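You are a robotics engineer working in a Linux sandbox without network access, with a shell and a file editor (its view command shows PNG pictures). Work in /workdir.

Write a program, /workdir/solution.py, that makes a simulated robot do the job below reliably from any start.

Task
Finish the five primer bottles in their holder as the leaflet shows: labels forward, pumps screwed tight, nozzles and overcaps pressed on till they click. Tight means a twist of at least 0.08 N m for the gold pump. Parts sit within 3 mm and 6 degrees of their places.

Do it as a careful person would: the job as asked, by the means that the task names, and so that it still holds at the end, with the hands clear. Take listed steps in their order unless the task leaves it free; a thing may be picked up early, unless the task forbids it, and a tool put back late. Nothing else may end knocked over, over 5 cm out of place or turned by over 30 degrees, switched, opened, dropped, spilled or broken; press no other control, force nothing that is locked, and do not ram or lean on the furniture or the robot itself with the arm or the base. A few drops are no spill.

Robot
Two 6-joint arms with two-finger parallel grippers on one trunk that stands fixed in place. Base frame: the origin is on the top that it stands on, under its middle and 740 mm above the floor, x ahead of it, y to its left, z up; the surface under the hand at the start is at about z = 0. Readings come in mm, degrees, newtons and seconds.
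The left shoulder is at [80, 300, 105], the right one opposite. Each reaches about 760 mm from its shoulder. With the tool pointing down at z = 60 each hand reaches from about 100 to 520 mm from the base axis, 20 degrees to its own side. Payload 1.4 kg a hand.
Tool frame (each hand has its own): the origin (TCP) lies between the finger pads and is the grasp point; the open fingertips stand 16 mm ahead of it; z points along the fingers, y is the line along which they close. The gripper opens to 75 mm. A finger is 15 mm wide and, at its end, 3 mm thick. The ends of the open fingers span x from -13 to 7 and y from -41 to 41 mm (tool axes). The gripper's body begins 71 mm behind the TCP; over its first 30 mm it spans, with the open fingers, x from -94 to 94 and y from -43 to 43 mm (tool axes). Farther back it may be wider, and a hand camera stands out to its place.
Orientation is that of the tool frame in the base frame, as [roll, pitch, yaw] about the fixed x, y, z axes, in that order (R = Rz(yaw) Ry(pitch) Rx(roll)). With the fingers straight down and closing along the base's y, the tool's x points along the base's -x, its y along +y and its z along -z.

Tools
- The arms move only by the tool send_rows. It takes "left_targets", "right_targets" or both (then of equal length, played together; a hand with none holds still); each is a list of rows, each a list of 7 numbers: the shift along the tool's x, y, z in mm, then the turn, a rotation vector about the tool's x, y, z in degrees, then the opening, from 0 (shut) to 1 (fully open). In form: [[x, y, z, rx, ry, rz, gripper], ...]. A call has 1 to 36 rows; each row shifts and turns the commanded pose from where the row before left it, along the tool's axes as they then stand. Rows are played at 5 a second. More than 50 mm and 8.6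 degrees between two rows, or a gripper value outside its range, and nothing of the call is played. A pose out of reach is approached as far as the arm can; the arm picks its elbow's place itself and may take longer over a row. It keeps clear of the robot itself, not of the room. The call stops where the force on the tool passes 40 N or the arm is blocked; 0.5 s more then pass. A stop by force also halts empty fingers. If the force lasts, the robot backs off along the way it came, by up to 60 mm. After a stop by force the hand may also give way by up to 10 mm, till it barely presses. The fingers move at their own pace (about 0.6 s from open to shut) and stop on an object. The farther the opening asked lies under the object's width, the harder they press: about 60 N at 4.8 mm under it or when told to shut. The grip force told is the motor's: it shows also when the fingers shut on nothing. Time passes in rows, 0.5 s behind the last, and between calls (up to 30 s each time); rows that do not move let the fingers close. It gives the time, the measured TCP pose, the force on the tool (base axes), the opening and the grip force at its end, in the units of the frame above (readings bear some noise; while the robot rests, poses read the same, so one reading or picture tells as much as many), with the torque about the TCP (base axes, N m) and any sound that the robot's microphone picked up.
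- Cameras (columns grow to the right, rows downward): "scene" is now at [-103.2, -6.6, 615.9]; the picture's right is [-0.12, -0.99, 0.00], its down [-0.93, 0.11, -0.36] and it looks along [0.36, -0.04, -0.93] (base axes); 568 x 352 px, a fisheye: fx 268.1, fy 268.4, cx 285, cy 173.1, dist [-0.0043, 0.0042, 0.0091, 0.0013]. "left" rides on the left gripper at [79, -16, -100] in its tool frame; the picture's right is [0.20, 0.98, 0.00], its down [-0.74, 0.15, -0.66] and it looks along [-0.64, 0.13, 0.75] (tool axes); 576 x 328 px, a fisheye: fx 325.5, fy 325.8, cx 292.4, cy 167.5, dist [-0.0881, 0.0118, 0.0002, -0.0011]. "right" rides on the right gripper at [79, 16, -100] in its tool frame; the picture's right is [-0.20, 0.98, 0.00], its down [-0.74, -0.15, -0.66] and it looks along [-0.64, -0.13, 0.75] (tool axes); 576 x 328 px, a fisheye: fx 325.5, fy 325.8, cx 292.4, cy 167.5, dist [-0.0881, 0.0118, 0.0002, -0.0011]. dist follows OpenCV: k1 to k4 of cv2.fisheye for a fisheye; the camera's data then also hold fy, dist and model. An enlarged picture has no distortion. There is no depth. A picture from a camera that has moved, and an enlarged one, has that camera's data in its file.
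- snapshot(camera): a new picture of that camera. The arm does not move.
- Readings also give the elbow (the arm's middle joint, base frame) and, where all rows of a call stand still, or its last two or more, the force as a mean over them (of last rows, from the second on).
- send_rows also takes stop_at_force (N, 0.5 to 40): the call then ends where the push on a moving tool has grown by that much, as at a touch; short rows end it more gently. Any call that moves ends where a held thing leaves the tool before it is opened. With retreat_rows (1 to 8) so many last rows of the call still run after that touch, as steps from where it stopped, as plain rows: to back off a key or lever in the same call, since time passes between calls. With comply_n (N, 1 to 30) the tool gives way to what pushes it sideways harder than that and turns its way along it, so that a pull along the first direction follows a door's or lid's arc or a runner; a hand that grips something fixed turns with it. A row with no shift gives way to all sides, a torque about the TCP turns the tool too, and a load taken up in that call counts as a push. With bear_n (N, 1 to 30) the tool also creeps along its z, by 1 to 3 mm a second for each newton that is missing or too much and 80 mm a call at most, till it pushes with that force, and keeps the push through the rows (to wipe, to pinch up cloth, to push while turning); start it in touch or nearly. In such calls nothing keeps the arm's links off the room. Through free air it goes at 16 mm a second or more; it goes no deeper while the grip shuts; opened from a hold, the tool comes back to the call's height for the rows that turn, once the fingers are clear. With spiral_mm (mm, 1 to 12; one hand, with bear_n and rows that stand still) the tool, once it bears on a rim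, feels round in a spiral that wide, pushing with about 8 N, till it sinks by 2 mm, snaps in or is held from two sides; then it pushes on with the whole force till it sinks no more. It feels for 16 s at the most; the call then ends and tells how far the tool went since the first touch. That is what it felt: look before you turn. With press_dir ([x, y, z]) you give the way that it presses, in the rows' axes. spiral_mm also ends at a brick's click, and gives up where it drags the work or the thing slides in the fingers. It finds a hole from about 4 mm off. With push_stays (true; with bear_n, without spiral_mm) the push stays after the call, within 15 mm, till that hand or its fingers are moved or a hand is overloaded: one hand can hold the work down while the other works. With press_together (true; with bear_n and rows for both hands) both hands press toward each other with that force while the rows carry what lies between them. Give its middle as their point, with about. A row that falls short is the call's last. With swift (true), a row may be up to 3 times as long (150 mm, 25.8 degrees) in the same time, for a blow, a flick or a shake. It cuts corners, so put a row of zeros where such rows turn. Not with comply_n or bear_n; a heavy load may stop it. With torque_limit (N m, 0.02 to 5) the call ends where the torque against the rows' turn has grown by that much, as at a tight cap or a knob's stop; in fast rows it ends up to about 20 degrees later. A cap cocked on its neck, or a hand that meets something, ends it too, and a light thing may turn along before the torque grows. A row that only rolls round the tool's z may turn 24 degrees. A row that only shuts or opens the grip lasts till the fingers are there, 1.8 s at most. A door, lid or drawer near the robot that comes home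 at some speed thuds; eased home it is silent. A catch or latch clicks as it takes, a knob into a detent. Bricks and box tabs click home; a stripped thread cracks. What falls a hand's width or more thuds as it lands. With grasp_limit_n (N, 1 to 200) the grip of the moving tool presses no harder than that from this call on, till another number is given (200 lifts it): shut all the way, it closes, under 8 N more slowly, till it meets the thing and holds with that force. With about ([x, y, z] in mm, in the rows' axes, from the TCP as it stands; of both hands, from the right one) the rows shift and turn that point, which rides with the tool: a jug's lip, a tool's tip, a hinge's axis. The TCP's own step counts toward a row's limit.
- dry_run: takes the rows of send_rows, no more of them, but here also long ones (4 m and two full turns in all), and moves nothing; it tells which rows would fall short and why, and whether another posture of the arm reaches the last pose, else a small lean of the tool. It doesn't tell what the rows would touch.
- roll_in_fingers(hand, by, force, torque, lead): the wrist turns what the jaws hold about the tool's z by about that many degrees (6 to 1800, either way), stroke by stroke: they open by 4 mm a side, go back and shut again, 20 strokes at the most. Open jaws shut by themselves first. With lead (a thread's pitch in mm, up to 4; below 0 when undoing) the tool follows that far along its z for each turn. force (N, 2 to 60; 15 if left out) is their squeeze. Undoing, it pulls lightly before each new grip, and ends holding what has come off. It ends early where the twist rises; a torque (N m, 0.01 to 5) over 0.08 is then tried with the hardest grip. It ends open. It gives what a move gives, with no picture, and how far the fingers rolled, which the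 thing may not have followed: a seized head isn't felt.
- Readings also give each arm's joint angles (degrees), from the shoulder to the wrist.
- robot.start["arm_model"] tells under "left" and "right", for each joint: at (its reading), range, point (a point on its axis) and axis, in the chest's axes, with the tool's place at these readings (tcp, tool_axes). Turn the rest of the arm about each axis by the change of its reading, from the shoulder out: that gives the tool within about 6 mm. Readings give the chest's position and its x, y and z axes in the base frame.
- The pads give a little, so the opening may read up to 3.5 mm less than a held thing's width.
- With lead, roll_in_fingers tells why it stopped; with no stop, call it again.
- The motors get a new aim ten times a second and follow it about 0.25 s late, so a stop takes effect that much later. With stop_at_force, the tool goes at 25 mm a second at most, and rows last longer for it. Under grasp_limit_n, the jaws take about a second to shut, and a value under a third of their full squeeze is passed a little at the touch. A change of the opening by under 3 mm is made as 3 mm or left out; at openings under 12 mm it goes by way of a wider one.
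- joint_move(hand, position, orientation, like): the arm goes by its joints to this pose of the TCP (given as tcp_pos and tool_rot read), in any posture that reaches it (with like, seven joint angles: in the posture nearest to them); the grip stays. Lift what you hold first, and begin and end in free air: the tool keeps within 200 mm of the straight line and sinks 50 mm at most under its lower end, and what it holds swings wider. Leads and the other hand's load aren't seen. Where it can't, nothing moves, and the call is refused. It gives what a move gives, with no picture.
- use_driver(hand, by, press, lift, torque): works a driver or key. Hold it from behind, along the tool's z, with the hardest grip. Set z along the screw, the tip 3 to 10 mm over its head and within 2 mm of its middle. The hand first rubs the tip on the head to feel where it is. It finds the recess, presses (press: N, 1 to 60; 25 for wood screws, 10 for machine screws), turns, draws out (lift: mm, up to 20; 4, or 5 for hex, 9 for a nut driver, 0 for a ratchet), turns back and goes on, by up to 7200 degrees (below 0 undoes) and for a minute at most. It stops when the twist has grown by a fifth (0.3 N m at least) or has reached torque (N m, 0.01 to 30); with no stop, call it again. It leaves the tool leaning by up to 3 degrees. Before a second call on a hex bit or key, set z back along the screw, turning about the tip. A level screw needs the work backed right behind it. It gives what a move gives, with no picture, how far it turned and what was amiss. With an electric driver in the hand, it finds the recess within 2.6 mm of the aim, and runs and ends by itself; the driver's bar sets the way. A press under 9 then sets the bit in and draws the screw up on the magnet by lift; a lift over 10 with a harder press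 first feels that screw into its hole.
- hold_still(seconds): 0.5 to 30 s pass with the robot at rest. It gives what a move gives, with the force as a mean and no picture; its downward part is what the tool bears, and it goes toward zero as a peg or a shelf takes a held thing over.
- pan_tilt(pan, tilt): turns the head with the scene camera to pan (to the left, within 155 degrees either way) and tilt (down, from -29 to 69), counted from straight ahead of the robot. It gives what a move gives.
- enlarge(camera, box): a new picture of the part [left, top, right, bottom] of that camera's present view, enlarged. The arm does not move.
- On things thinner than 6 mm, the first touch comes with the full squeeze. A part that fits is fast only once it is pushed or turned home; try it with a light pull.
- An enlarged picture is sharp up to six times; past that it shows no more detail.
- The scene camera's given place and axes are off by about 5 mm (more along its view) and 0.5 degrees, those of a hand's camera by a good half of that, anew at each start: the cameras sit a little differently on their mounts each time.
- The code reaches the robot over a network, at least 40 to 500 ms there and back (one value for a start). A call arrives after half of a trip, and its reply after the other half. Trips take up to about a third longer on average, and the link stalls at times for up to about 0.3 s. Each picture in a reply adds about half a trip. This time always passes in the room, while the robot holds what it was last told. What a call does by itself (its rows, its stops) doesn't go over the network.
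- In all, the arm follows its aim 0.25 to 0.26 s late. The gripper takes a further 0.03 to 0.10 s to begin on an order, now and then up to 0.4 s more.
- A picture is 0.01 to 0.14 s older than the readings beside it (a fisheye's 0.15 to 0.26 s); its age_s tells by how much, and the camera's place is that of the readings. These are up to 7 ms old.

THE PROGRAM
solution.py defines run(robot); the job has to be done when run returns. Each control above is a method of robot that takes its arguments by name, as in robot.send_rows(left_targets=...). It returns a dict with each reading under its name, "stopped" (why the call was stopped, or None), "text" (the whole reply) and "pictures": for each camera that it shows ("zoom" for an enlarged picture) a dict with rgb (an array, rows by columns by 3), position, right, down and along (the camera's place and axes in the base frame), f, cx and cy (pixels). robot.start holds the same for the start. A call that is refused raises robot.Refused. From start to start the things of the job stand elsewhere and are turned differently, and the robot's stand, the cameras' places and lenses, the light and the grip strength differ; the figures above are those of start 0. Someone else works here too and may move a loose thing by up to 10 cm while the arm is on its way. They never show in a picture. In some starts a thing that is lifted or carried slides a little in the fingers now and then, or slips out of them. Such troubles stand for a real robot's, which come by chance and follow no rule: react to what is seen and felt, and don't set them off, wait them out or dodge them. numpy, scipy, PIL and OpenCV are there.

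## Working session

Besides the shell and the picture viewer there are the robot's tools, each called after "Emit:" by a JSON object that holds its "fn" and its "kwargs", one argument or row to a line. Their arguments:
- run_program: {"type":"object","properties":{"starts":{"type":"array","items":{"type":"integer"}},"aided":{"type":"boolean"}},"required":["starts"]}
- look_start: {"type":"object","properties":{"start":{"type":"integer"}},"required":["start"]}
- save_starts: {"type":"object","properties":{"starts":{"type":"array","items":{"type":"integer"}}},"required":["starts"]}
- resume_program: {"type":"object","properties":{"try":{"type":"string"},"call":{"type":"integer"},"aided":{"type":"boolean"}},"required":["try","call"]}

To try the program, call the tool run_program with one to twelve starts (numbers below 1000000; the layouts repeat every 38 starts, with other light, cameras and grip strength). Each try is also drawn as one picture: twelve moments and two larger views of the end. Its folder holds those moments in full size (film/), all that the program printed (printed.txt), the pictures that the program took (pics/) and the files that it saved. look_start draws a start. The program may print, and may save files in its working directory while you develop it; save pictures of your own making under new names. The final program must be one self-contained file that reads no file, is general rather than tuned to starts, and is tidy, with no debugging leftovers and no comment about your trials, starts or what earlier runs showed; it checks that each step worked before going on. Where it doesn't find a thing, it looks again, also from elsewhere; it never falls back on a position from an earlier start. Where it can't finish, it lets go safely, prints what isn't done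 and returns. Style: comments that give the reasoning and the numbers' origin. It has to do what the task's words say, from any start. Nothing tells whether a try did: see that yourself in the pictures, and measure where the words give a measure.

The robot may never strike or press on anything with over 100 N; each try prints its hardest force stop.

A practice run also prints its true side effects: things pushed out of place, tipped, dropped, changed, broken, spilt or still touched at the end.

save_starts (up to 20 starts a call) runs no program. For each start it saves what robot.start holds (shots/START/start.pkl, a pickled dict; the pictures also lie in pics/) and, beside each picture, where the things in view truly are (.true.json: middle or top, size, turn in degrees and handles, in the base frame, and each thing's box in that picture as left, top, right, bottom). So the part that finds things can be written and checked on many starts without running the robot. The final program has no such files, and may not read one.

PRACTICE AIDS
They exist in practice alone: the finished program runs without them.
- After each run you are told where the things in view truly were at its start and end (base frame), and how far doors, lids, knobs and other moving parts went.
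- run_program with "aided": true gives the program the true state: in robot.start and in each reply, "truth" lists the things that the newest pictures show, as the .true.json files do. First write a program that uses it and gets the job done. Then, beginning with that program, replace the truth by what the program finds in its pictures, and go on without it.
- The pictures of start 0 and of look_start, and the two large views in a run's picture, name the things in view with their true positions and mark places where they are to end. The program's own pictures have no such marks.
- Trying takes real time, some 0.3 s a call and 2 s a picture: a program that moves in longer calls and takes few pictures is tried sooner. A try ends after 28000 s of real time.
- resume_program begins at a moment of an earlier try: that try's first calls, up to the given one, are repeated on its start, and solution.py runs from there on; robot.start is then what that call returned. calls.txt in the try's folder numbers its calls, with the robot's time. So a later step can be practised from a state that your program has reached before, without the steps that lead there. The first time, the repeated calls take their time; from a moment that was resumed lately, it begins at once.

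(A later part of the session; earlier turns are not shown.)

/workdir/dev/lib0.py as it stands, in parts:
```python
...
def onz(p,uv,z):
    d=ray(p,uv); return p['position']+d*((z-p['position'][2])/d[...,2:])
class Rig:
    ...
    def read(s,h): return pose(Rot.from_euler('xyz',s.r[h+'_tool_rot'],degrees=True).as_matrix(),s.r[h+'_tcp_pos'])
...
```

Emit:
{"fn": "run_program", "kwargs": {
  "starts": [0,1,2,3],
  "aided": true
}}

```text
start 0: the program ran to its end; ended at 160 s after 104 calls; force stops 0; side effects: none; picture: runs/006_start0/film.png
truly, at the start (base frame, mm): green primer bottle middle [292.0, 362.0, 38.0], turned 12.0 degrees; yellow primer bottle middle [423.0, 209.0, 38.0], turned 169.0 degrees; orange primer bottle middle [285.0, 285.0, 38.0], turned 2.0 degrees; pink primer bottle middle [209.0, 177.0, 38.0], turned -145.0 degrees; purple primer bottle middle [417.0, -66.0, 38.0], turned 22.0 degrees; gold pump middle [429.0, -19.0, 13.0], turned 13.0 degrees; white nozzle middle [213.0, 310.0, 7.0], turned -11.0 degrees; round overcap middle [145.0, -9.0, 15.0], turned -153.0 degrees; gold pump middle [483.0, -159.0, 12.0], turned 132.0 degrees; round overcap middle [172.0, -327.0, 15.0], turned -60.0 degrees; gold pump middle [150.0, -191.0, 12.0], turned 175.0 degrees; round overcap middle [317.0, -298.0, 15.0], turned -124.0 degrees; gold pump middle [529.0, -294.0, 12.0], turned -41.0 degrees; round overcap middle [238.0, -41.0, 15.0], turned -56.0 degrees; gold pump middle [240.0, -294.0, 12.0], turned -46.0 degrees; white nozzle middle [359.0, 227.0, 7.0], turned -113.0 degrees
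truly, at the end (base frame, mm): green primer bottle middle [292.0, 362.0, 38.0], turned 12.0 degrees; yellow primer bottle middle [423.0, 209.0, 38.0], turned 169.0 degrees; orange primer bottle middle [285.0, 285.0, 38.0], turned 2.0 degrees; pink primer bottle middle [209.0, 177.0, 38.0], turned -145.0 degrees; purple primer bottle middle [417.0, -66.0, 38.0], turned 22.0 degrees; gold pump middle [429.0, -19.0, 13.0], turned 13.0 degrees; white nozzle middle [213.0, 310.0, 7.0], turned -11.0 degrees; round overcap middle [145.0, -9.0, 15.0], turned -153.0 degrees; gold pump middle [483.0, -159.0, 12.0], turned 132.0 degrees; white nozzle middle [230.0, 103.0, 7.0], turned -93.0 degrees; round overcap middle [172.0, -327.0, 15.0], turned -60.0 degrees; gold pump middle [150.0, -191.0, 12.0], turned 175.0 degrees; white nozzle middle [104.0, -122.0, 7.0], turned -68.0 degrees; round overcap middle [317.0, -298.0, 15.0], turned -124.0 degrees; gold pump middle [529.0, -294.0, 12.0], turned -41.0 degrees; white nozzle middle [155.0, 161.0, 7.0], turned 89.0 degrees
 [-0.1 -0.  -0.  -0.1 -0.   0.2]
left [ 38.5  -9.8  91.6  74.   82.9 -42.4] [ 0.2  0.3 -0.4  0.3 -0.3 -0.1]
left [ 40.8   3.7  85.8  78.6  72.1 -66.7] [-0.3 -0.5  0.7 -0.4  0.1  0. ]
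left [40.   2.9 93.6 79.8 80.4 -9.9] [ 0.1  0.2 -0.  -0.1 -0.2 -0.5]
left [ 71.3  19.9  69.   80.7 118.3  61.6] [-0.4 -1.1  1.7 -1.  -0.3 -0.7]
left [ 82.4 -20.3 126.1  46.4 134.7  56.9] [ 0.2  0.2 -0.5  0.8 -0.1  0.8]
left [58.9  2.3 92.4 74.8 97.6 70.8] [ 0.1 -0.2  0.4 -0.4  0.  -0.2]
left [ 46.1 -17.1  97.9  77.7  97.9  -2.8] [ 0.2  0.2  0.4 -0.8 -0.1 -0.1]
left [ 34.1  14.2  78.8  78.5  75.1 -67.8] [ 0.2 -0.5  0.6 -0.4  0.2  0.2]
left [ 40.1  11.   92.4  60.5  73.5 104.7] [-0.3 -0.1  0.3  0.   0.  -0.1]
left [ 68.4   8.3  92.8  76.3 102.9 -74.7] [ 0.1  0.1  0.  -0.3  0.   0.5]
left [ 62.3  -3.9  93.6  71.1 102.3  18.7] [ 0.1  0.5 -0.   0.1  0.1 -0.3]
right [ 68.6 -45.6 134.2  52.2 114.7  32. ] [ 0.  -0.3 -0.9  0.8  0.1  0.2]
right [ 55.7   3.6 100.9  69.2 101.3  39.6] [ 0.2 -0.6  0.5 -0.3  0.2 -0.3]
right [60.4 32.1 59.9 82.6 94.6 16.3] [-0.  -1.3  2.1 -1.2  0.2  0.2]
right [ 40.9  18.1  79.2  73.3  66.6 -60.8] [ 0.4  0.4 -0.1 -0.1  0.2  0.1]
right [ 56.4  -0.3  94.2  79.6  83.6 -36.6] [-0.4  0.4 -0.  -0.4 -0.3 -0.2]
right [ 48.4 -32.6 124.3  56.3  96.5  26.4] [-0.1  0.1 -0.   0.  -0.4 -0.3]
right [ 64.6  17.9  84.2  75.8  93.7 -68.8] [-0.2 -0.8  1.2 -0.6  0.2  0.2]
right [ 44.   19.7  76.4  70.2  85.  -20.6] [ 0.2 -0.2  0.2 -0.1  0.  -0.2]
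right [ 31.2 -20.3 112.9  58.2  60.9 -42.4] [ 0.6  0.1 -0.1 -0.1  0.4  0.7]
right [ 62.5  20.1  76.3  82.2 110.5 105.5] [-0.3 -0.3  0.3 -0.5 -0.3 -0.5]
right [ 17.1 -12.2 113.7  63.8  65.9 -49.8] [ 0.4 -0.1 -0.  -0.   0.2  0.4]
right [36.4  8.5 99.9 72.5 68.5 56.3] [-0.2 -0.5  0.5 -0.2 -0.2 -0.3]
right [42.4 21.2 68.9 80.6 79.8 70.7] [-0.3  0.1 -0.2 -0.  -0.3 -0.3]
right [ 53.3   4.6  93.3  71.5 104.6 102.7] [-0.2  0.3 -0.5  0.6 -0.  -0.2]
right [ 41.2 -15.7 117.4  55.3  90.6   4.7] [ 0.  -0.2  0.   0.5  0.2 -0.1]
right [ 45.2 -22.4 115.   64.2  93.3  42.5] [-0.2  0.2  0.3 -0.3  0.1 -0.1]
right [ 39.6   2.8 100.5  59.9  77.9 -54.4] [ 0.2 -0.1  0.2 -0.2  0.   0.4]
right [ 45.4  -9.8 110.7  60.3  78.6 -56.6] [-0.6  0.8 -0.2 -0.3 -0.2 -0. ]
right [ 16.6 -23.2 119.9  71.5  49.  -80.7] [ 0.5  0.4 -0.3 -0.6  0.2  0.6]
right [ 54.3 -13.  101.5  73.6  99.1 -14.5] [ 0.2 -0.1  0.2 -0.1 -0.2  0.2]
right [ 28.  -16.4 116.8  77.4  57.  -75.8] [ 0.3 -0.2 -0.1 -0.4  0.3  0.3]
right [ 14.2 -18.7 115.5  59.8  56.9 -68.1] [-0.3  0.1  0.3  0.6 -0.2 -0.6]

start 1: the program ran to its end; ended at 133 s after 104 calls; force stops 0; side effects: none; picture: runs/006_start1/film.png
truly, at the start (base frame, mm): green primer bottle middle [385.0, 267.0, 38.0], turned 159.0 degrees; yellow primer bottle middle [457.0, 328.0, 38.0], turned -82.0 degrees; orange primer bottle middle [425.0, 185.0, 38.0], turned -35.0 degrees; pink primer bottle middle [93.0, 152.0, 38.0], turned 128.0 degrees; purple primer bottle middle [476.0, 42.0, 38.0], turned 66.0 degrees; gold pump middle [454.0, -131.0, 12.0], turned 80.0 degrees; round overcap middle [308.0, -248.0, 15.0], turned 113.0 degrees; gold pump middle [260.0, -140.0, 13.0], turned -40.0 degrees; round overcap middle [250.0,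 -298.0, 15.0], turned 162.0 degrees; gold pump middle [530.0, -260.0, 12.0], turned 83.0 degrees; white nozzle middle [280.0, 313.0, 7.0], turned -40.0 degrees; round overcap middle [426.0, -77.0, 15.0], turned 116.0 degrees; gold pump middle [386.0, 83.0, 12.0], turned -161.0 degrees; round overcap middle [421.0, -6.0, 15.0], turned -169.0 degrees; gold pump middle [168.0, -94.0, 12.0], turned -75.0 degrees; white nozzle middle [370.0, 173.0, 7.0], turned 48.0 degrees
truly, at the end (base frame, mm): green primer bottle middle [385.0, 267.0, 38.0], turned 159.0 degrees; yellow primer bottle middle [457.0, 328.0, 38.0], turned -82.0 degrees; orange primer bottle middle [425.0, 185.0, 38.0], turned -35.0 degrees; pink primer bottle middle [93.0, 152.0, 38.0], turned 128.0 degrees; purple primer bottle middle [476.0, 42.0, 38.0], turned 66.0 degrees; gold pump middle [454.0, -131.0, 12.0], turned 80.0 degrees; white nozzle middle [214.0, 7.0, 7.0], turned 144.0 degrees; round overcap middle [308.0, -248.0, 15.0], turned 113.0 degrees; gold pump middle [260.0, -140.0, 13.0], turned -40.0 degrees; white nozzle middle [68.0, -62.0, 7.0], turned -91.0 degrees; round overcap middle [250.0, -298.0, 15.0], turned 162.0 degrees; gold pump middle [530.0, -260.0, 12.0], turned 83.0 degrees; white nozzle middle [280.0, 313.0, 7.0], turned -40.0 degrees; round overcap middle [426.0, -77.0, 15.0], turned 116.0 degrees; gold pump middle [386.0, 83.0, 12.0], turned -161.0 degrees; white nozzle middle [212.0, 131.0, 7.0], turned 156.0 degrees
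 [ 0.1  0.2 -0.  -0.4  0.3 -0.2]
left [ 39.6   0.7  91.9  82.9  75.4 -68.5] [-0.4 -0.1  0.3 -0.1 -0.2  0. ]
left [ 29.9 -13.7  94.5  76.3  79.5 -50.3] [ 0.   0.4 -0.2  0.  -0.4 -0.5]
left [ 34.2  -0.6  90.2  80.8  70.9 -73.6] [-0.3  0.   0.1 -0.3  0.1  0.3]
left [ 33.2  -1.6  98.2  80.9  80.1 -16.9] [ 0.   0.2 -0.3 -0.1 -0.3  0. ]
left [ 68.8  10.6  81.   76.6 117.8  58.7] [-0.2  0.  -0.  -0.1 -0.4 -0.3]
left [ 80.  -30.3 131.9  48.5 133.6  54. ] [-0.6  0.2  0.  -0.8 -1.  -0.6]
left [54.  -4.8 99.5 74.3 96.7 65.9] [-0.1 -0.2  0.5 -0.5 -0.3 -0.1]
left [ 36.6 -22.3 101.2  78.7  94.3 -11.7] [ 0.2  0.3 -0.1 -0.3  0.2  0.3]
left [ 28.   10.3  83.5  79.3  74.3 -74.1] [-0.1 -0.2  0.4  0.1 -0.1  0.2]
left [34.4  6.5 97.5 61.6 72.  98.9] [-0.1  0.1 -0.1 -0.1  0.  -0.3]
left [ 64.9   0.2 101.5  74.8 102.7 -78.2] [-0.   0.1  0.  -0.  -0.2  0.3]
right [ 73.2 -35.8 130.9  47.4 117.6  36. ] [ 0.8 -0.1 -0.3  0.2  0.4  0.6]
right [ 59.3  11.5  92.   71.  101.7  43.3] [ 0.  -0.2  0.5 -0.3 -0.1 -0.6]
right [ 45.1  24.7  70.3  74.   67.3 -56.3] [ 0.2 -0.3  0.2 -0.3  0.4  0.4]
right [ 60.2   7.3  86.2  79.7  84.  -32.8] [-0.1 -0.1  0.5 -0.7 -0.2 -0.2]
right [ 55.7 -24.9 120.4  53.4 100.3  32.8] [ 0.1  0.5 -0.3  0.1 -0.2 -0.4]
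right [ 66.8  26.9  71.6  79.5  93.8 -66.6] [-0.3 -0.2  0.1  0.1  0.1  0.2]
right [ 47.9  27.3  65.6  73.   85.9 -16.9] [ 0.  -0.1 -0.1  0.5  0.4 -0.4]
right [ 39.3 -15.8 110.5  52.7  65.  -34.7] [ 0.2  0.2 -0.2 -0.2  0.3  0.6]
right [ 25.7  -9.5 111.9  59.5  68.3 -40.8] [-0.1 -0.3  0.  -0.2 -0.2  0.2]
right [41.7 13.7 93.5 71.5 68.5 62. ] [-0.4 -0.3  0.4 -0.4 -0.1 -0.2]
right [46.4 29.  57.5 83.5 80.4 74.7] [ 0.1 -0.7  0.8 -0.4 -0.3  0.1]
right [ 57.1  12.5  84.1  73.8 105.3 106.5] [-0.3  0.1 -0.1  0.1 -0.4 -0.3]
right [ 47.6  -9.1 112.3  54.1  93.   10.5] [-0.2  0.2 -0.1  0.   0.2  0.1]
right [ 51.9 -15.5 110.4  62.3  95.9  48.7] [-0.4  0.2  0.2 -0.5 -0.2 -0.4]
right [ 44.7   8.7  94.   59.4  79.4 -49.4] [ 0.3 -0.1  0.1  0.3  0.3  0.2]
right [ 50.9  -3.2 105.   58.5  80.4 -51.4] [-0.2  0.4 -0.5  0.3 -0.1  0.2]
right [ 27.6 -21.9 119.8  61.5  52.1 -67.1] [ 0.2  0.5 -0.4 -0.4  0.2  0.3]
right [ 59.1  -5.5  95.3  73.1 100.5  -9.9] [-0.2  0.1  0.1 -0.3 -0.1 -0.3]
right [ 36.9 -12.8 114.3  70.6  57.8 -65.4] [-0.1  0.2 -0.3  0.1  0.3  0.3]
right [ 23.7 -16.8 114.8  53.4  61.1 -58. ] [-0.   0.2  0.2 -0.4 -0.3 -0.2]
right [60.9 12.5 88.  59.7 87.6  4.1] [-0.1 -0.2  0.2 -0.2 -0.  -0.1]
right [ 45.   -4.8 109.6  61.6  91.8  -8.7] [-0.2  0.4 -0.5  0.1 -0.4  0.2]

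start 2: the program ran to its end; ended at 129 s after 104 calls; force stops 0; side effects: none; picture: runs/006_start2/film.png
truly, at the start (base frame, mm): green primer bottle middle [221.0, 301.0, 38.0], turned -141.0 degrees; yellow primer bottle middle [354.0, 171.0, 38.0], turned -74.0 degrees; orange primer bottle middle [169.0, 143.0, 38.0], turned -46.0 degrees; pink primer bottle middle [380.0, 93.0, 38.0], turned 50.0 degrees; purple primer bottle middle [168.0, 54.0, 38.0], turned 17.0 degrees; gold pump middle [171.0, -92.0, 12.0], turned 144.0 degrees; white nozzle middle [358.0, -38.0, 7.0], turned 173.0 degrees; round overcap middle [134.0, -428.0, 15.0], turned 128.0 degrees; gold pump middle [273.0, -452.0, 12.0], turned -38.0 degrees; white nozzle middle [473.0, -63.0, 7.0], turned -166.0 degrees; round overcap middle [514.0, -345.0, 15.0], turned 165.0 degrees; gold pump middle [160.0, -288.0, 12.0], turned 125.0 degrees; white nozzle middle [421.0, -144.0, 7.0], turned 167.0 degrees; round overcap middle [416.0, -188.0, 15.0], turned 153.0 degrees; gold pump middle [298.0, -218.0, 21.0], turned -153.0 degrees; round overcap middle [504.0, -217.0, 15.0], turned 91.0 degrees
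truly, at the end (base frame, mm): green primer bottle middle [221.0, 301.0, 38.0], turned -141.0 degrees; yellow primer bottle middle [354.0, 171.0, 38.0], turned -74.0 degrees; orange primer bottle middle [169.0, 143.0, 38.0], turned -46.0 degrees; pink primer bottle middle [380.0, 93.0, 38.0], turned 50.0 degrees; purple primer bottle middle [168.0, 54.0, 38.0], turned 17.0 degrees; gold pump middle [171.0, -92.0, 12.0], turned 144.0 degrees; white nozzle middle [358.0, -38.0, 7.0], turned 173.0 degrees; round overcap middle [134.0, -428.0, 15.0], turned 128.0 degrees; gold pump middle [273.0, -452.0, 12.0], turned -38.0 degrees; white nozzle middle [473.0, -63.0, 7.0], turned -166.0 degrees; round overcap middle [514.0, -345.0, 15.0], turned 165.0 degrees; gold pump middle [160.0, -288.0, 12.0], turned 125.0 degrees; white nozzle middle [421.0, -144.0, 7.0], turned 167.0 degrees; round overcap middle [416.0, -188.0, 15.0], turned 153.0 degrees; gold pump middle [298.0, -218.0, 21.0], turned -153.0 degrees; white nozzle middle [206.0, -166.0, 7.0], turned -8.0 degrees
  0.1 -0.1  0.   0.2  0.3]
left [ 51.4  -5.4  87.9  72.3  88.4 -30.6] [ 0.1  0.5 -0.5  0.4 -0.2 -0.2]
left [ 51.2   8.2  81.1  75.8  74.6 -56.1] [ 0.2 -0.1  0.3 -0.3  0.2  0.4]
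left [50.8  7.5 88.6 78.4 81.3  0.9] [ 0.1  0.4 -0.5 -0.  -0.3 -0.3]
left [ 89.   -6.4 114.8  50.1 137.5  65.6] [-0.2  0.6 -0.4 -0.4 -0.3 -0.4]
left [67.4 11.5 82.1 77.2 99.  79.3] [ 0.3 -0.1  0.1 -0.1  0.4 -0.2]
left [ 60.1 -10.2  92.6  78.5 102.8  10.5] [ 0.4  0.5 -0.6 -0.  -0.1  0.6]
left [ 43.6  17.4  74.8  76.9  76.7 -58.1] [ 0.3 -0.3  0.4 -0.   0.4  0.4]
left [ 49.3  15.3  87.2  58.9  76.2 113.7] [-0.1  0.3 -0.1  0.1 -0.  -0.1]
left [ 75.2  19.2  79.2  80.6 103.1 -67.7] [-0.3 -0.2  0.  -0.2 -0.3 -0. ]
left [ 71.    5.9  83.5  73.5 105.1  27.1] [ 0.1  0.4 -0.2  0.  -0.4 -0.2]
left [ 63.7   9.4  94.5  69.2 100.9  78.5] [ 0.2 -0.3 -0.3  0.2  0.4 -0.4]
right [ 51.7   8.3  93.   81.5 104.3 -11.2] [-0.2 -0.2  0.4 -0.2 -0.2  0.1]
right [59.3 16.5 82.1 75.8 94.5 15.2] [-0.1 -0.6  0.7 -0.1 -0.1 -0.1]
right [ 36.    6.6  93.3  73.   65.9 -66.1] [ 0.5  0.1 -0.1  0.1  0.3  0.4]
right [ 53.5 -13.  105.3  81.5  83.3 -39.5] [ 0.3 -0.1  0.6 -0.8 -0.1  0.1]
right [ 38.1 -45.4 128.5  64.4  91.   17.7] [-0.3  0.  -0.2  0.4 -0.5 -0.5]
right [ 64.1   4.4 100.5  73.   93.7 -69.3] [-0.1 -0.4  0.4 -0.2 -0.2  0.1]
right [ 39.8   7.2  92.   67.5  84.  -24.8] [ 0.4 -0.3  0.   0.4  0.2 -0.3]
right [ 18.9 -28.2 116.5  69.5  55.5 -55.4] [-0.3  0.3 -0.4  0.2 -0.  -0.4]
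right [ 61.6   6.2  93.6  78.5 110.4 104.5] [-0.3 -0.5  0.4 -0.5 -0.2 -0.7]
right [  3.8 -17.9 117.6  72.   63.2 -64.3] [-0.1  0.3 -0.7  0.6  0.1  0.1]
right [ 41.3  -3.9  94.2  75.5  73.1 111.1] [-0.  -0.3  0.1  0.2 -0.1  0.1]
right [ 29.6  -1.8 110.8  74.5  68.7  49. ] [ 0.4 -0.3 -0.2  0.2  0.4  0.6]
right [37.8  8.4 85.1 78.  79.1 66.1] [-0.3 -0.5  0.6 -0.  -0.3 -0.3]
right [ 50.1  -8.4 105.9  71.1 104.   99.4] [ 0.  -0.  -0.3  0.4 -0.2 -0.3]
right [ 32.6 -27.7 124.7  60.2  87.2  -3.2] [-0.2  0.5 -0.8  0.6  0.1 -0.2]
right [ 36.  -34.4 120.9  70.1  89.7  34.1] [-0.5  0.4 -0.1 -0.1 -0.3 -0.8]
right [ 33.3  -8.3 110.9  61.9  76.1 -60.6] [-0.2  0.3 -0.4  0.6  0.1 -0.1]
right [ 44.6  17.7  83.4  82.9  78.2 -65.6] [-0.5 -0.1 -0.   0.3 -0.2  0. ]
right [ 38.9 -21.6 119.1  65.1  76.6 -62.9] [-0.1  0.6 -1.   0.6  0.  -0.4]
right [ 49.8 -25.4 109.5  77.4  97.6 -18.9] [-0.8  0.   0.4 -0.3 -0.5 -0.8]
right [ -1.  -22.4 116.9  72.6  52.1 -85.9] [ 0.  -0.2 -0.5  0.4  0.3  0.2]
right [ 55.6  -8.3 109.6  59.2  85.8  -0.9] [-0.4 -0.3 -0.2  0.8 -0.4 -0.3]

start 3: the program ran to its end; ended at 156 s after 104 calls; force stops 0; side effects: none; picture: runs/006_start3/film.png
truly, at the start (base frame, mm): green primer bottle middle [353.0, 171.0, 38.0], turned -96.0 degrees; yellow primer bottle middle [298.0, 418.0, 38.0], turned 23.0 degrees; orange primer bottle middle [253.0, 286.0, 38.0], turned 59.0 degrees; pink primer bottle middle [385.0, 474.0, 38.0], turned 74.0 degrees; purple primer bottle middle [287.0, 349.0, 38.0], turned 24.0 degrees; gold pump middle [111.0, -159.0, 12.0], turned -149.0 degrees; white nozzle middle [442.0, 332.0, 7.0], turned -26.0 degrees; round overcap middle [136.0, -220.0, 15.0], turned 128.0 degrees; gold pump middle [411.0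, 98.0, 12.0], turned -89.0 degrees; round overcap middle [533.0, -178.0, 15.0], turned 44.0 degrees; gold pump middle [169.0, -47.0, 12.0], turned 115.0 degrees; round overcap middle [361.0, -350.0, 15.0], turned -160.0 degrees; gold pump middle [506.0, -72.0, 13.0], turned 82.0 degrees; round overcap middle [447.0, -26.0, 15.0], turned -116.0 degrees; gold pump middle [434.0, -267.0, 13.0], turned 48.0 degrees; white nozzle middle [404.0, 146.0, 7.0], turned -177.0 degrees
truly, at the end (base frame, mm): green primer bottle middle [353.0, 171.0, 38.0], turned -96.0 degrees; yellow primer bottle middle [298.0, 418.0, 38.0], turned 23.0 degrees; orange primer bottle middle [253.0, 286.0, 38.0], turned 59.0 degrees; pink primer bottle middle [385.0, 474.0, 38.0], turned 74.0 degrees; purple primer bottle middle [287.0, 349.0, 38.0], turned 24.0 degrees; gold pump middle [111.0, -159.0, 12.0], turned -149.0 degrees; white nozzle middle [442.0, 332.0, 7.0], turned -26.0 degrees; round overcap middle [136.0, -220.0, 15.0], turned 128.0 degrees; gold pump middle [411.0, 98.0, 12.0], turned -89.0 degrees; white nozzle middle [239.0, 117.0, 7.0], turned 127.0 degrees; round overcap middle [533.0, -178.0, 15.0], turned 44.0 degrees; gold pump middle [169.0, -47.0, 12.0], turned 115.0 degrees; white nozzle middle [195.0, 47.0, 7.0], turned -131.0 degrees; round overcap middle [361.0, -350.0, 15.0], turned -160.0 degrees; gold pump middle [506.0, -72.0, 13.0], turned 82.0 degrees; white nozzle middle [185.0, 234.0, 7.0], turned -95.0 degrees
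 -0.  -0.5  0.1 -0.1 -0.5]
left [ 64.   -0.8  93.5  73.  116.7  53.6] [-0.7 -0.2 -0.1  0.4 -0.7 -1. ]
left [ 73.9 -44.7 137.8  52.3 130.3  47. ] [-0.8 -0.3 -0.8  0.4 -0.9 -0.6]
left [ 44.9 -13.3 106.6  74.8  94.8  57. ] [-0.  -0.2  0.2 -0.2  0.2 -0.2]
left [ 19.4 -26.7 103.5  80.5  87.7 -27.5] [-0.4  0.   0.3 -0.2 -0.2 -0.5]
left [ 18.7   7.1  87.2  81.6  73.4 -83.7] [-0.1 -0.3  0.4 -0.1  0.3  0.2]
left [ 25.3   2.2 101.9  64.5  69.9  89.6] [-0.6  0.2 -0.3  0.3 -0.  -0.6]
left [ 58.4 -10.1 110.9  74.3 102.2 -84.9] [-0.1  0.  -0.3  0.1 -0.3  0. ]
left [ 47.9 -20.1 106.5  72.2  97.3   5. ] [-0.   0.1  0.3  0.  -0.1 -0.6]
left [ 39.1 -13.7 116.9  66.   97.   53.8] [ 0.1 -0.2 -0.3  0.3  0.3 -0.2]
left [ 22.1 -11.1 112.4  65.7  83.4  86.1] [-0.1  0.1  0.2  0.2 -0.1 -0.4]
left [ 23.4  -5.8  94.6  75.3  71.7 -60.2] [-0.1  0.1 -0.5  0.4  0.1  0.2]
right [ 49.8  36.2  52.6  78.3  68.3 -51.4] [-0.1 -0.7  1.3 -0.9  0.2  0.4]
right [ 63.9  18.8  71.9  82.1  84.5 -29.1] [ 0.3 -0.1  0.8 -1.2 -0.1 -0.1]
right [ 62.1 -13.9 113.1  50.9 103.5  38.3] [ 0.1  0.2  0.  -0.1 -0.1 -0.1]
right [ 52.1  41.4  42.9  81.4  87.  -12.8] [ 0.1 -0.8  1.2 -0.6  0.3  0.3]
right [ 47.4  -7.9 104.8  47.6  69.6 -27.3] [ 0.5  0.1 -0.6  0.5  0.3  0.3]
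right [ 35.3  -3.6 107.   55.2  71.6 -31.2] [ 0.2 -0.1 -0.4 -0.2  0.1  0.3]
right [47.4 22.3 82.3 72.  68.7 68.2] [-0.1 -0.2  0.5 -0.4  0.2 -0.1]
right [ 60.9  24.6  67.9  79.  105.9 110.5] [-0.1 -0.4  0.7 -1.  -0.3 -0.3]
right [ 53.9   0.7 103.2  53.8  95.5  16.4] [-0.1  0.2 -0.1  0.2 -0.1 -0.1]
right [ 58.3  -5.2 102.   61.2  98.3  54.6] [-0.1  0.2  0.7 -0.6 -0.  -0.2]
right [ 50.1  18.1  82.5  60.7  81.1 -44.2] [ 0.3 -0.5  0.9 -0.4  0.4  0.2]
right [ 56.3   6.5  95.1  57.9  82.3 -46.2] [ 0.  -0.   0.5 -0.5 -0.1  0.2]
right [ 39.  -16.5 117.2  51.3  56.8 -54.2] [-0.   0.6  0.  -0.5 -0.  -0.1]
right [ 63.6   5.5  84.2  74.  101.8  -5.5] [-0.2 -0.2  0.7 -0.9  0.  -0.3]
right [ 45.8  -5.8 108.8  63.8  59.5 -55. ] [ 0.1 -0.3  0.4 -0.3  0.2  0.2]
right [ 34.3 -11.4 111.5  46.8  66.5 -47.9] [-0.   0.3  0.2 -0.  -0.2 -0.3]
right [64.1 24.2 72.4 63.5 88.7  7.1] [ 0.2 -0.1  0.5 -0.4 -0.  -0.2]
right [ 51.5   4.6 100.2  61.9  93.3  -2.3] [ 0.3  0.3 -0.4  0.  -0.3  0.2]
right [52.3  9.2 94.8 52.2 86.9 13.3] [-0.1 -0.4  0.5  0.3  0.2 -0.2]
right [ 60.2  15.7  80.8  68.6  94.9 -41.9] [-0.3 -0.3  0.6 -0.4 -0.2 -0.1]
right [ 78.8  -1.6  97.3  77.7 104.7 -55.3] [-0.3  0.5 -0.3 -0.3 -0.5  0. ]
right [58.9  0.4 99.8 52.9 91.5 34.4] [-0.  -0.1  0.1  0.   0.  -0.4]
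```

```bash
cd /workdir; cat > dev/mont.py <<'E'
import sys,cv2,numpy as np,glob
def mont(ims,cols,out,w=None):
    if w: ims=[cv2.resize(i,(w,int(i.shape[0]*w/i.shape[1])),interpolation=cv2.INTER_AREA) for i in ims]
    H=max(i.shape[0] for i in ims); W=max(i.shape[1] for i in ims); rows=-(-len(ims)//cols)
    o=np.zeros((rows*H,cols*W,3),np.uint8)
    for k,i in enumerate(ims): o[k//cols*H:k//cols*H+i.shape[0],k%cols*W:k%cols*W+i.shape[1]]=i
    cv2.imwrite(out,o)
if __name__=='__main__':
    cols=int(sys.argv[1]); w=int(sys.argv[2]); ims=[]
    for f in sys.argv[3:]:
        i=cv2.imread(f); cv2.putText(i,f.split('/')[-1][:-4],(5,22),0,.7,(0,255,255),2); ims.append(i)
    mont(ims,cols,'/workdir/pics/a.png',w)
E
ls runs/006_start0/pics/*_zoom.png; python3 dev/mont.py 3 0 $(ls runs/006_start0/pics/*_zoom.png | sed -n '1,3p;7,9p')
```

```text
runs/006_start0/pics/004_zoom.png
runs/006_start0/pics/015_zoom.png
runs/006_start0/pics/026_zoom.png
runs/006_start0/pics/037_zoom.png
runs/006_start0/pics/048_zoom.png
runs/006_start0/pics/059_zoom.png
runs/006_start0/pics/077_zoom.png
runs/006_start0/pics/088_zoom.png
runs/006_start0/pics/099_zoom.png
runs/006_start0/pics/109_zoom.png
runs/006_start0/pics/119_zoom.png
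```

View /workdir/pics/a.png

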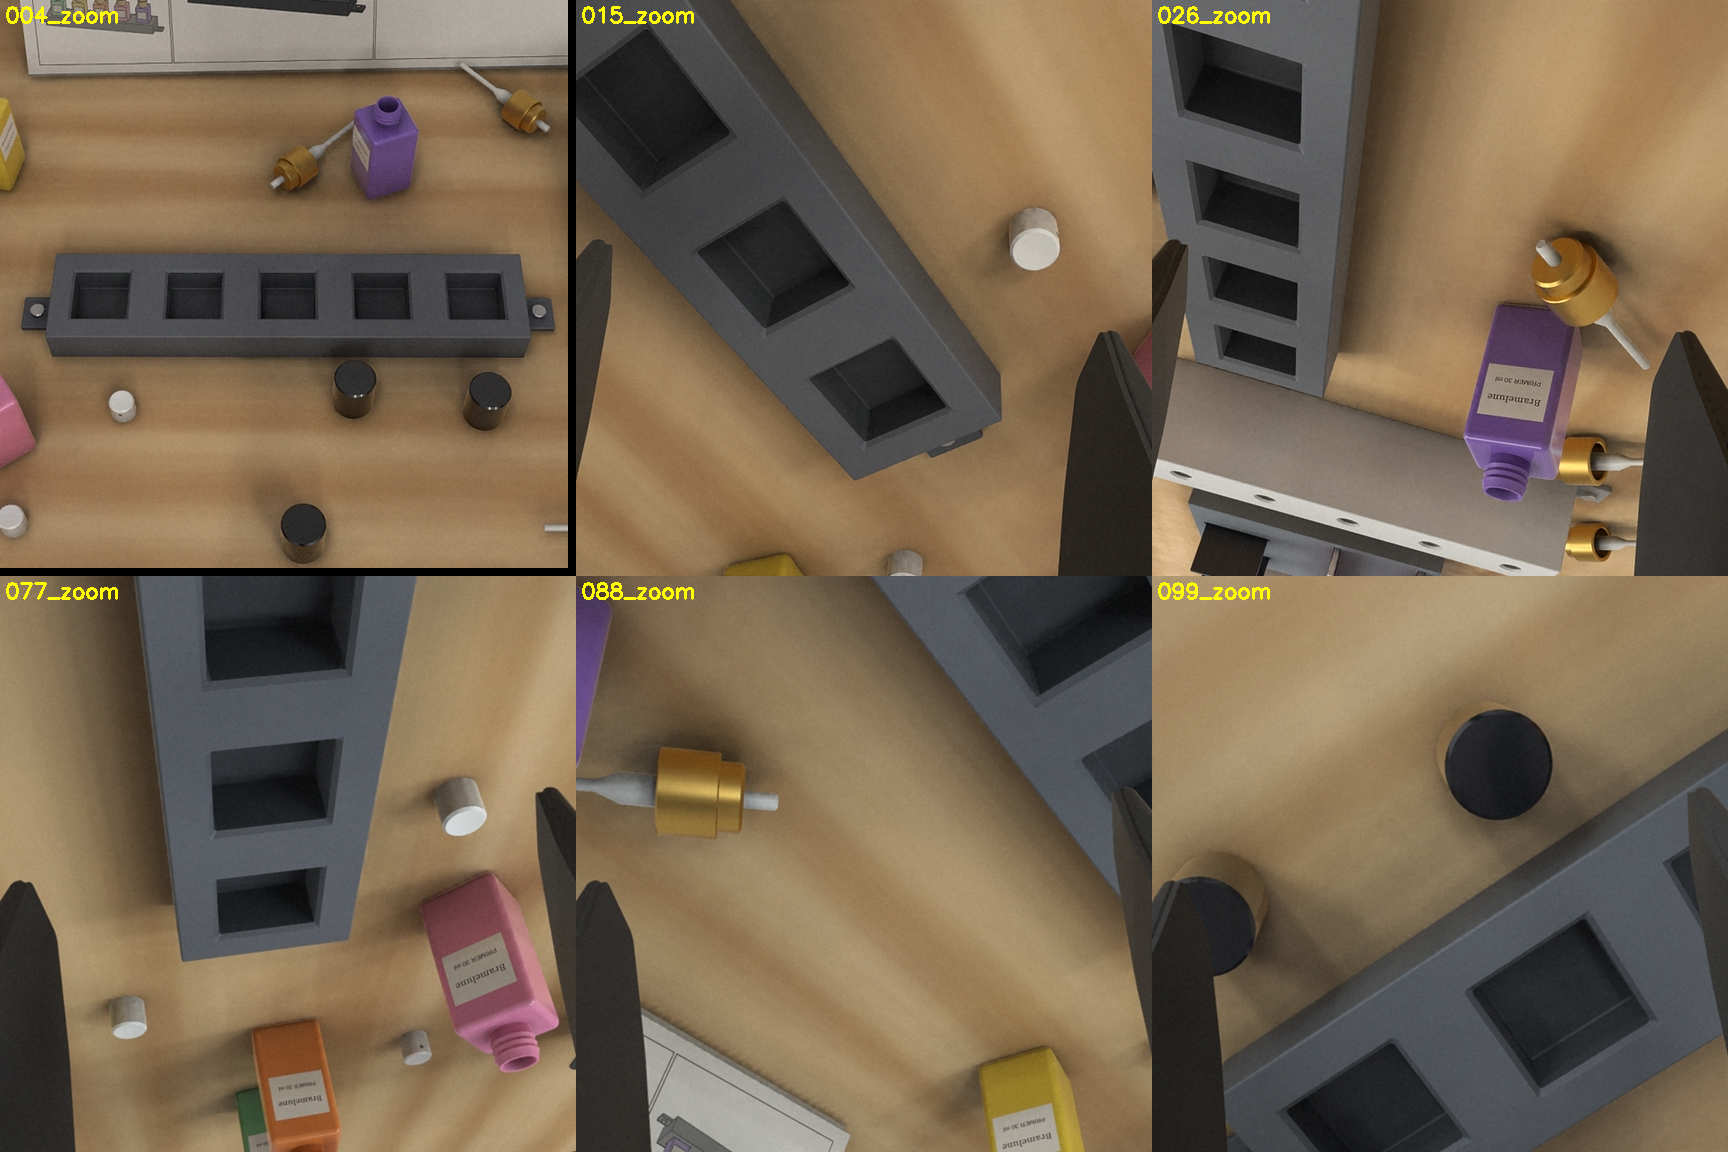

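```bash
cd /workdir; cat >> dev/lib0.py <<'E'
def load(d):
    import json
    log=pickle.load(open(d+'/log.pkl','rb')); out=[]
    for e in log:
        for c,p in e['pics'].items():
            p=dict(p); p['rgb']=cv2.imread('%s/pics/%03d_%s.png'%(d,e['n'],c))[:,:,::-1].copy(); p['cam']=e['args'].get('camera',c); p['n']=e['n']; p['state']=e['state']; p['truth']=e['reply'].get('truth'); p['zoom']=c=='zoom'; out.append(p)
    return out
E
cat > dev/t2.py <<'E'
from lib0 import *
np.set_printoptions(precision=1,suppress=True)
P=load('../runs/006_start0'); p=P[1]
print(p['truth'] if not isinstance(p['truth'],list) else p['truth'][:2])
im=cv2.resize(p['rgb'][230:380,:,::-1],None,fx=3,fy=3,interpolation=cv2.INTER_CUBIC)
im=(255*(im/255.)**.6).astype(np.uint8)
cv2.imwrite('../pics/a.png',im)
for z in(24,26,28,30):
    print(z,onz(p,[[55,254],[521,254],[529,338.5],[47,337]],z)[:,:2].tolist())
print(onz(p,[[52,356],[524,356.5]],0))
E
cd dev; python3 t2.py
```

```text
[ WARN:0@0.255] global loadsave.cpp:275 findDecoder imread_('../runs/006_start0/pics/006_left.png'): can't open/read file: check file path/integrity
Traceback (most recent call last):
  File "/workdir/dev/t2.py", line 3, in <module>
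    P=load('../runs/006_start0'); p=P[1]
  File "/workdir/dev/lib0.py", line 91, in load
    p=dict(p); p['rgb']=cv2.imread('%s/pics/%03d_%s.png'%(d,e['n'],c))[:,:,::-1].copy(); p['cam']=e['args'].get('camera',c); p['n']=e['n']; p['state']=e['state']; p['truth']=e['reply'].get('truth'); p['zoom']=c=='zoom'; out.append(p)
                        ~~~~~~~~~~~~~~~~~~~~~~~~~~~~~~~~~~~~~~~~~~~~~~^^^^^^^^^^
TypeError: 'NoneType' object is not subscriptable
```

View /workdir/pics/a.png

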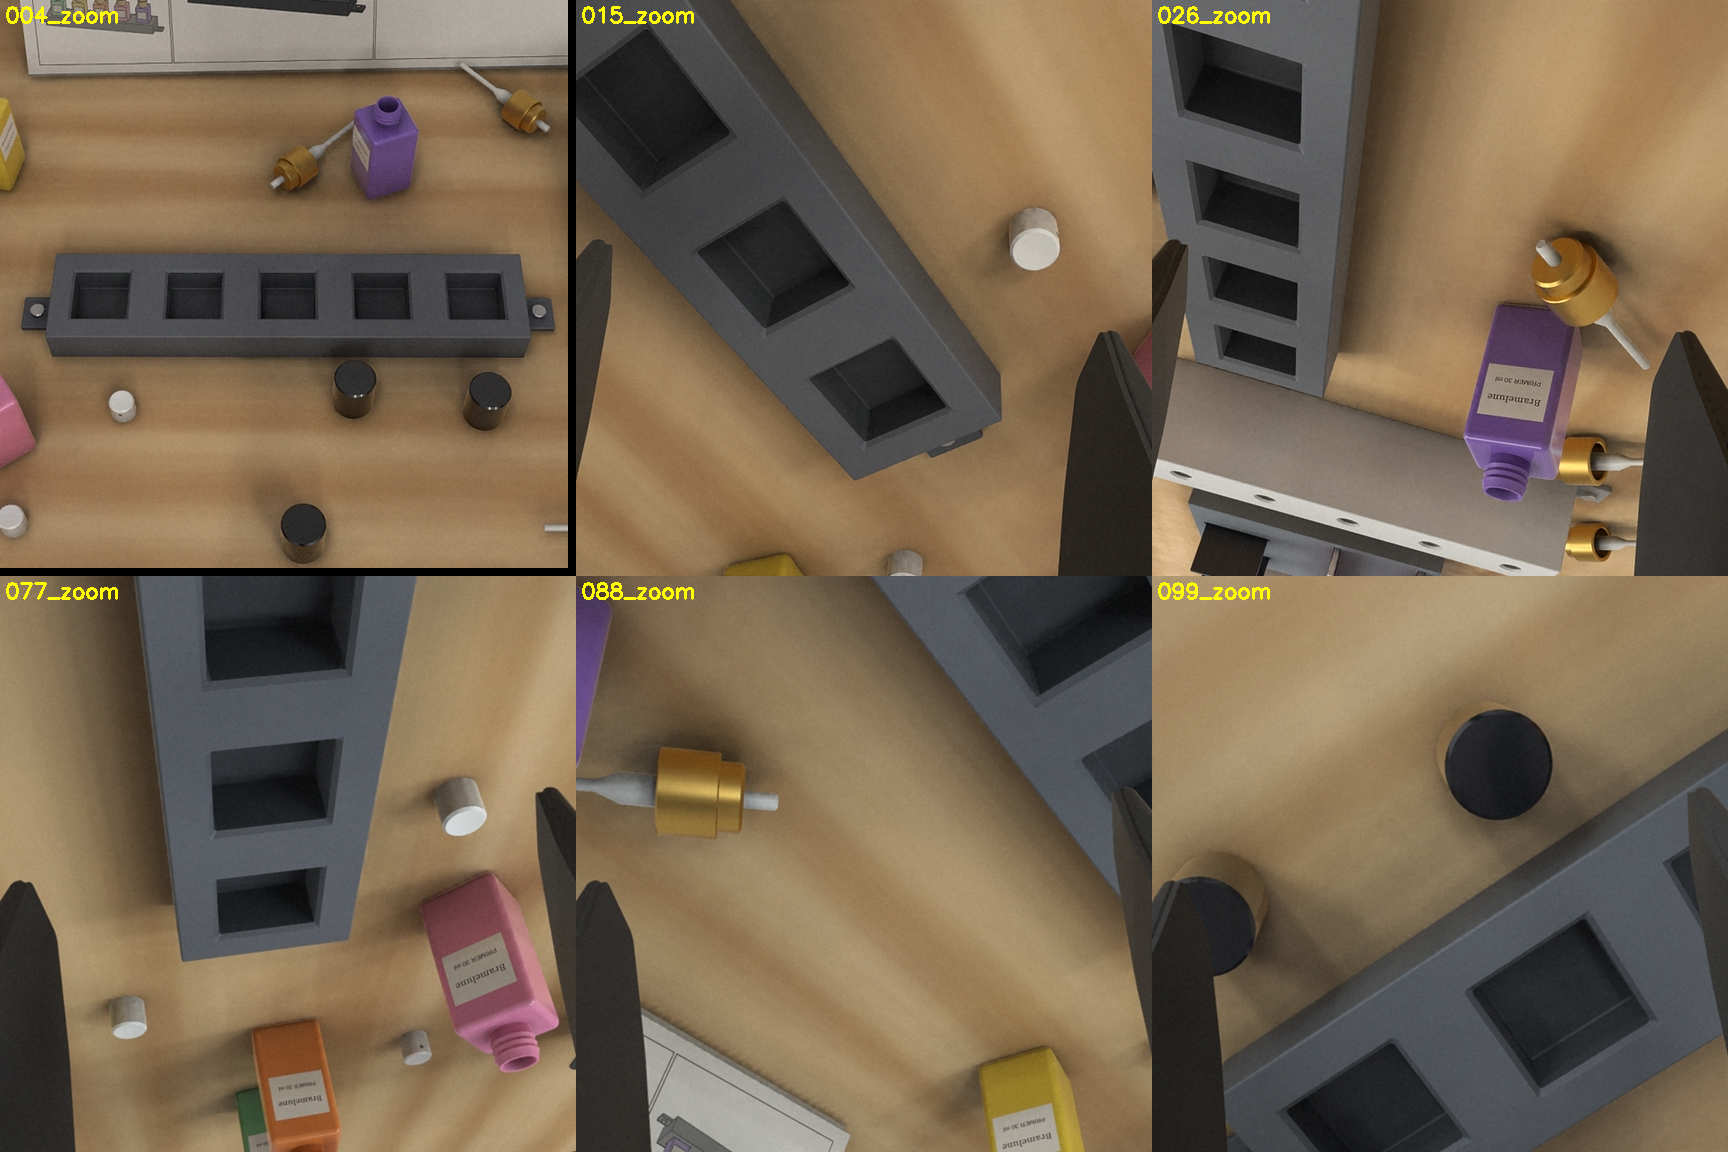

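```bash
cd /workdir; ls runs/006_start0/pics/*.png | sed -n 4,16p | xargs -n1 basename | tr '\n' ' '; head -12 runs/006_start0/calls.txt | tr '\n' ';'; python3 - <<'E'
import re
s=open('dev/lib0.py').read()
s=s.replace("import json\n    log=","import glob\n    files=[f for f in sorted(glob.glob(d+'/pics/*.png')) if '/000_' not in f]\n    log=")
s=s.replace("cv2.imread('%s/pics/%03d_%s.png'%(d,e['n'],c))","cv2.imread(files[len(out)])")
open('dev/lib0.py','w').write(s)
E
cd dev; python3 t2.py
```

```text
003_scene.png 004_zoom.png 007_left.png 009_left.png 011_left.png 014_left.png 015_zoom.png 017_left.png 020_left.png 022_left.png 025_left.png 026_zoom.png 028_left.png 1 3.1 s send_rows;2 4.6 s pan_tilt;3 5.0 s snapshot;4 5.6 s enlarge;5 10.5 s send_rows;6 11.0 s snapshot;7 12.9 s send_rows;8 13.2 s snapshot;9 14.7 s send_rows;10 15.1 s snapshot;11 19.8 s send_rows;12 20.2 s snapshot;[{'name': 'green primer bottle', 'centre': [292.0, 362.0, 38.0], 'size': [34.0, 34.0, 76.0], 'yaw': 12.0, 'tilt': 0, 'foot_top_z': [0.0, 76.0]}, {'name': 'yellow primer bottle', 'centre': [423.0, 209.0, 38.0], 'size': [34.0, 34.0, 76.0], 'yaw': 169.0, 'tilt': 0, 'foot_top_z': [0.0, 76.0]}]
24 [[331.06795816280857, 147.25874165445308], [331.12907272111096, -158.31404985751757], [266.8180438579496, -155.9935809198193], [267.8474182611857, 145.56798545722933]]
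26 [[329.6755502192418, 146.77129964831045], [329.7364623444263, -157.78932627402133], [265.63845444470695, -155.47654355340717], [266.6644191944047, 145.0861438359732]]
28 [[328.283142275675, 146.28385764216785], [328.34385196774156, -157.2646026905251], [264.4588650314643, -154.95950618699504], [265.48142012762366, 144.60430221471705]]
30 [[326.89073433210825, 145.79641563602524], [326.9512415910569, -156.73987910702886], [263.2792756182217, -154.44246882058292], [264.29842106084266, 144.12246059346091]]
[[ 267.8  146.6    0. ]
 [ 267.5 -157.4    0. ]]
```

```bash
cd /workdir/dev
cat > t3.py <<'E'
from lib0 import *
import os,glob
np.set_printoptions(precision=1,suppress=True)
print(open('../runs/006_start0/calls.txt').read().count('\n'), len(glob.glob('../runs/006_start0/pics/*.png')))
P=load('../runs/006_start0'); print(len(P))
for p in P[2:8]:
    print(p['n'],p['zoom'],[(t['name'][:9],t.get('box')) for t in p['truth']][:20])
E
python3 t3.py
```

```text
104 59
56
6 False [('green pri', None), ('yellow pr', None), ('orange pr', None), ('pink prim', None), ('purple pr', None), ('gold pump', None), ('round ove', None), ('gold pump', None), ('white noz', None), ('round ove', None), ('gold pump', None), ('white noz', None), ('round ove', None), ('gold pump', None), ('white noz', None), ('round ove', None)]
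8 False [('green pri', None), ('yellow pr', None), ('orange pr', None), ('pink prim', None), ('purple pr', None), ('gold pump', None), ('round ove', None), ('gold pump', None), ('white noz', None), ('round ove', None), ('gold pump', None), ('white noz', None), ('round ove', None), ('gold pump', None), ('white noz', None), ('round ove', None)]
10 False [('green pri', None), ('yellow pr', None), ('orange pr', None), ('pink prim', None), ('purple pr', None), ('gold pump', None), ('round ove', None), ('gold pump', None), ('white noz', None), ('round ove', None), ('gold pump', None), ('white noz', None), ('round ove', None), ('gold pump', None), ('white noz', None), ('round ove', None)]
12 False [('green pri', None), ('yellow pr', None), ('orange pr', None), ('pink prim', None), ('purple pr', None), ('gold pump', None), ('white noz', None), ('round ove', None), ('gold pump', None), ('white noz', None), ('round ove', None), ('gold pump', None), ('white noz', None), ('round ove', None), ('gold pump', None), ('white noz', None)]
13 True [('green pri', None), ('yellow pr', None), ('orange pr', None), ('pink prim', None), ('purple pr', None), ('gold pump', None), ('white noz', None), ('round ove', None), ('gold pump', None), ('white noz', None), ('round ove', None), ('gold pump', None), ('white noz', None), ('round ove', None), ('gold pump', None), ('white noz', None)]
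15 False [('green pri', None), ('yellow pr', None), ('orange pr', None), ('pink prim', None), ('purple pr', None), ('gold pump', None), ('white noz', None), ('round ove', None), ('gold pump', None), ('white noz', None), ('round ove', None), ('gold pump', None), ('white noz', None), ('round ove', None), ('gold pump', None), ('white noz', None)]
```

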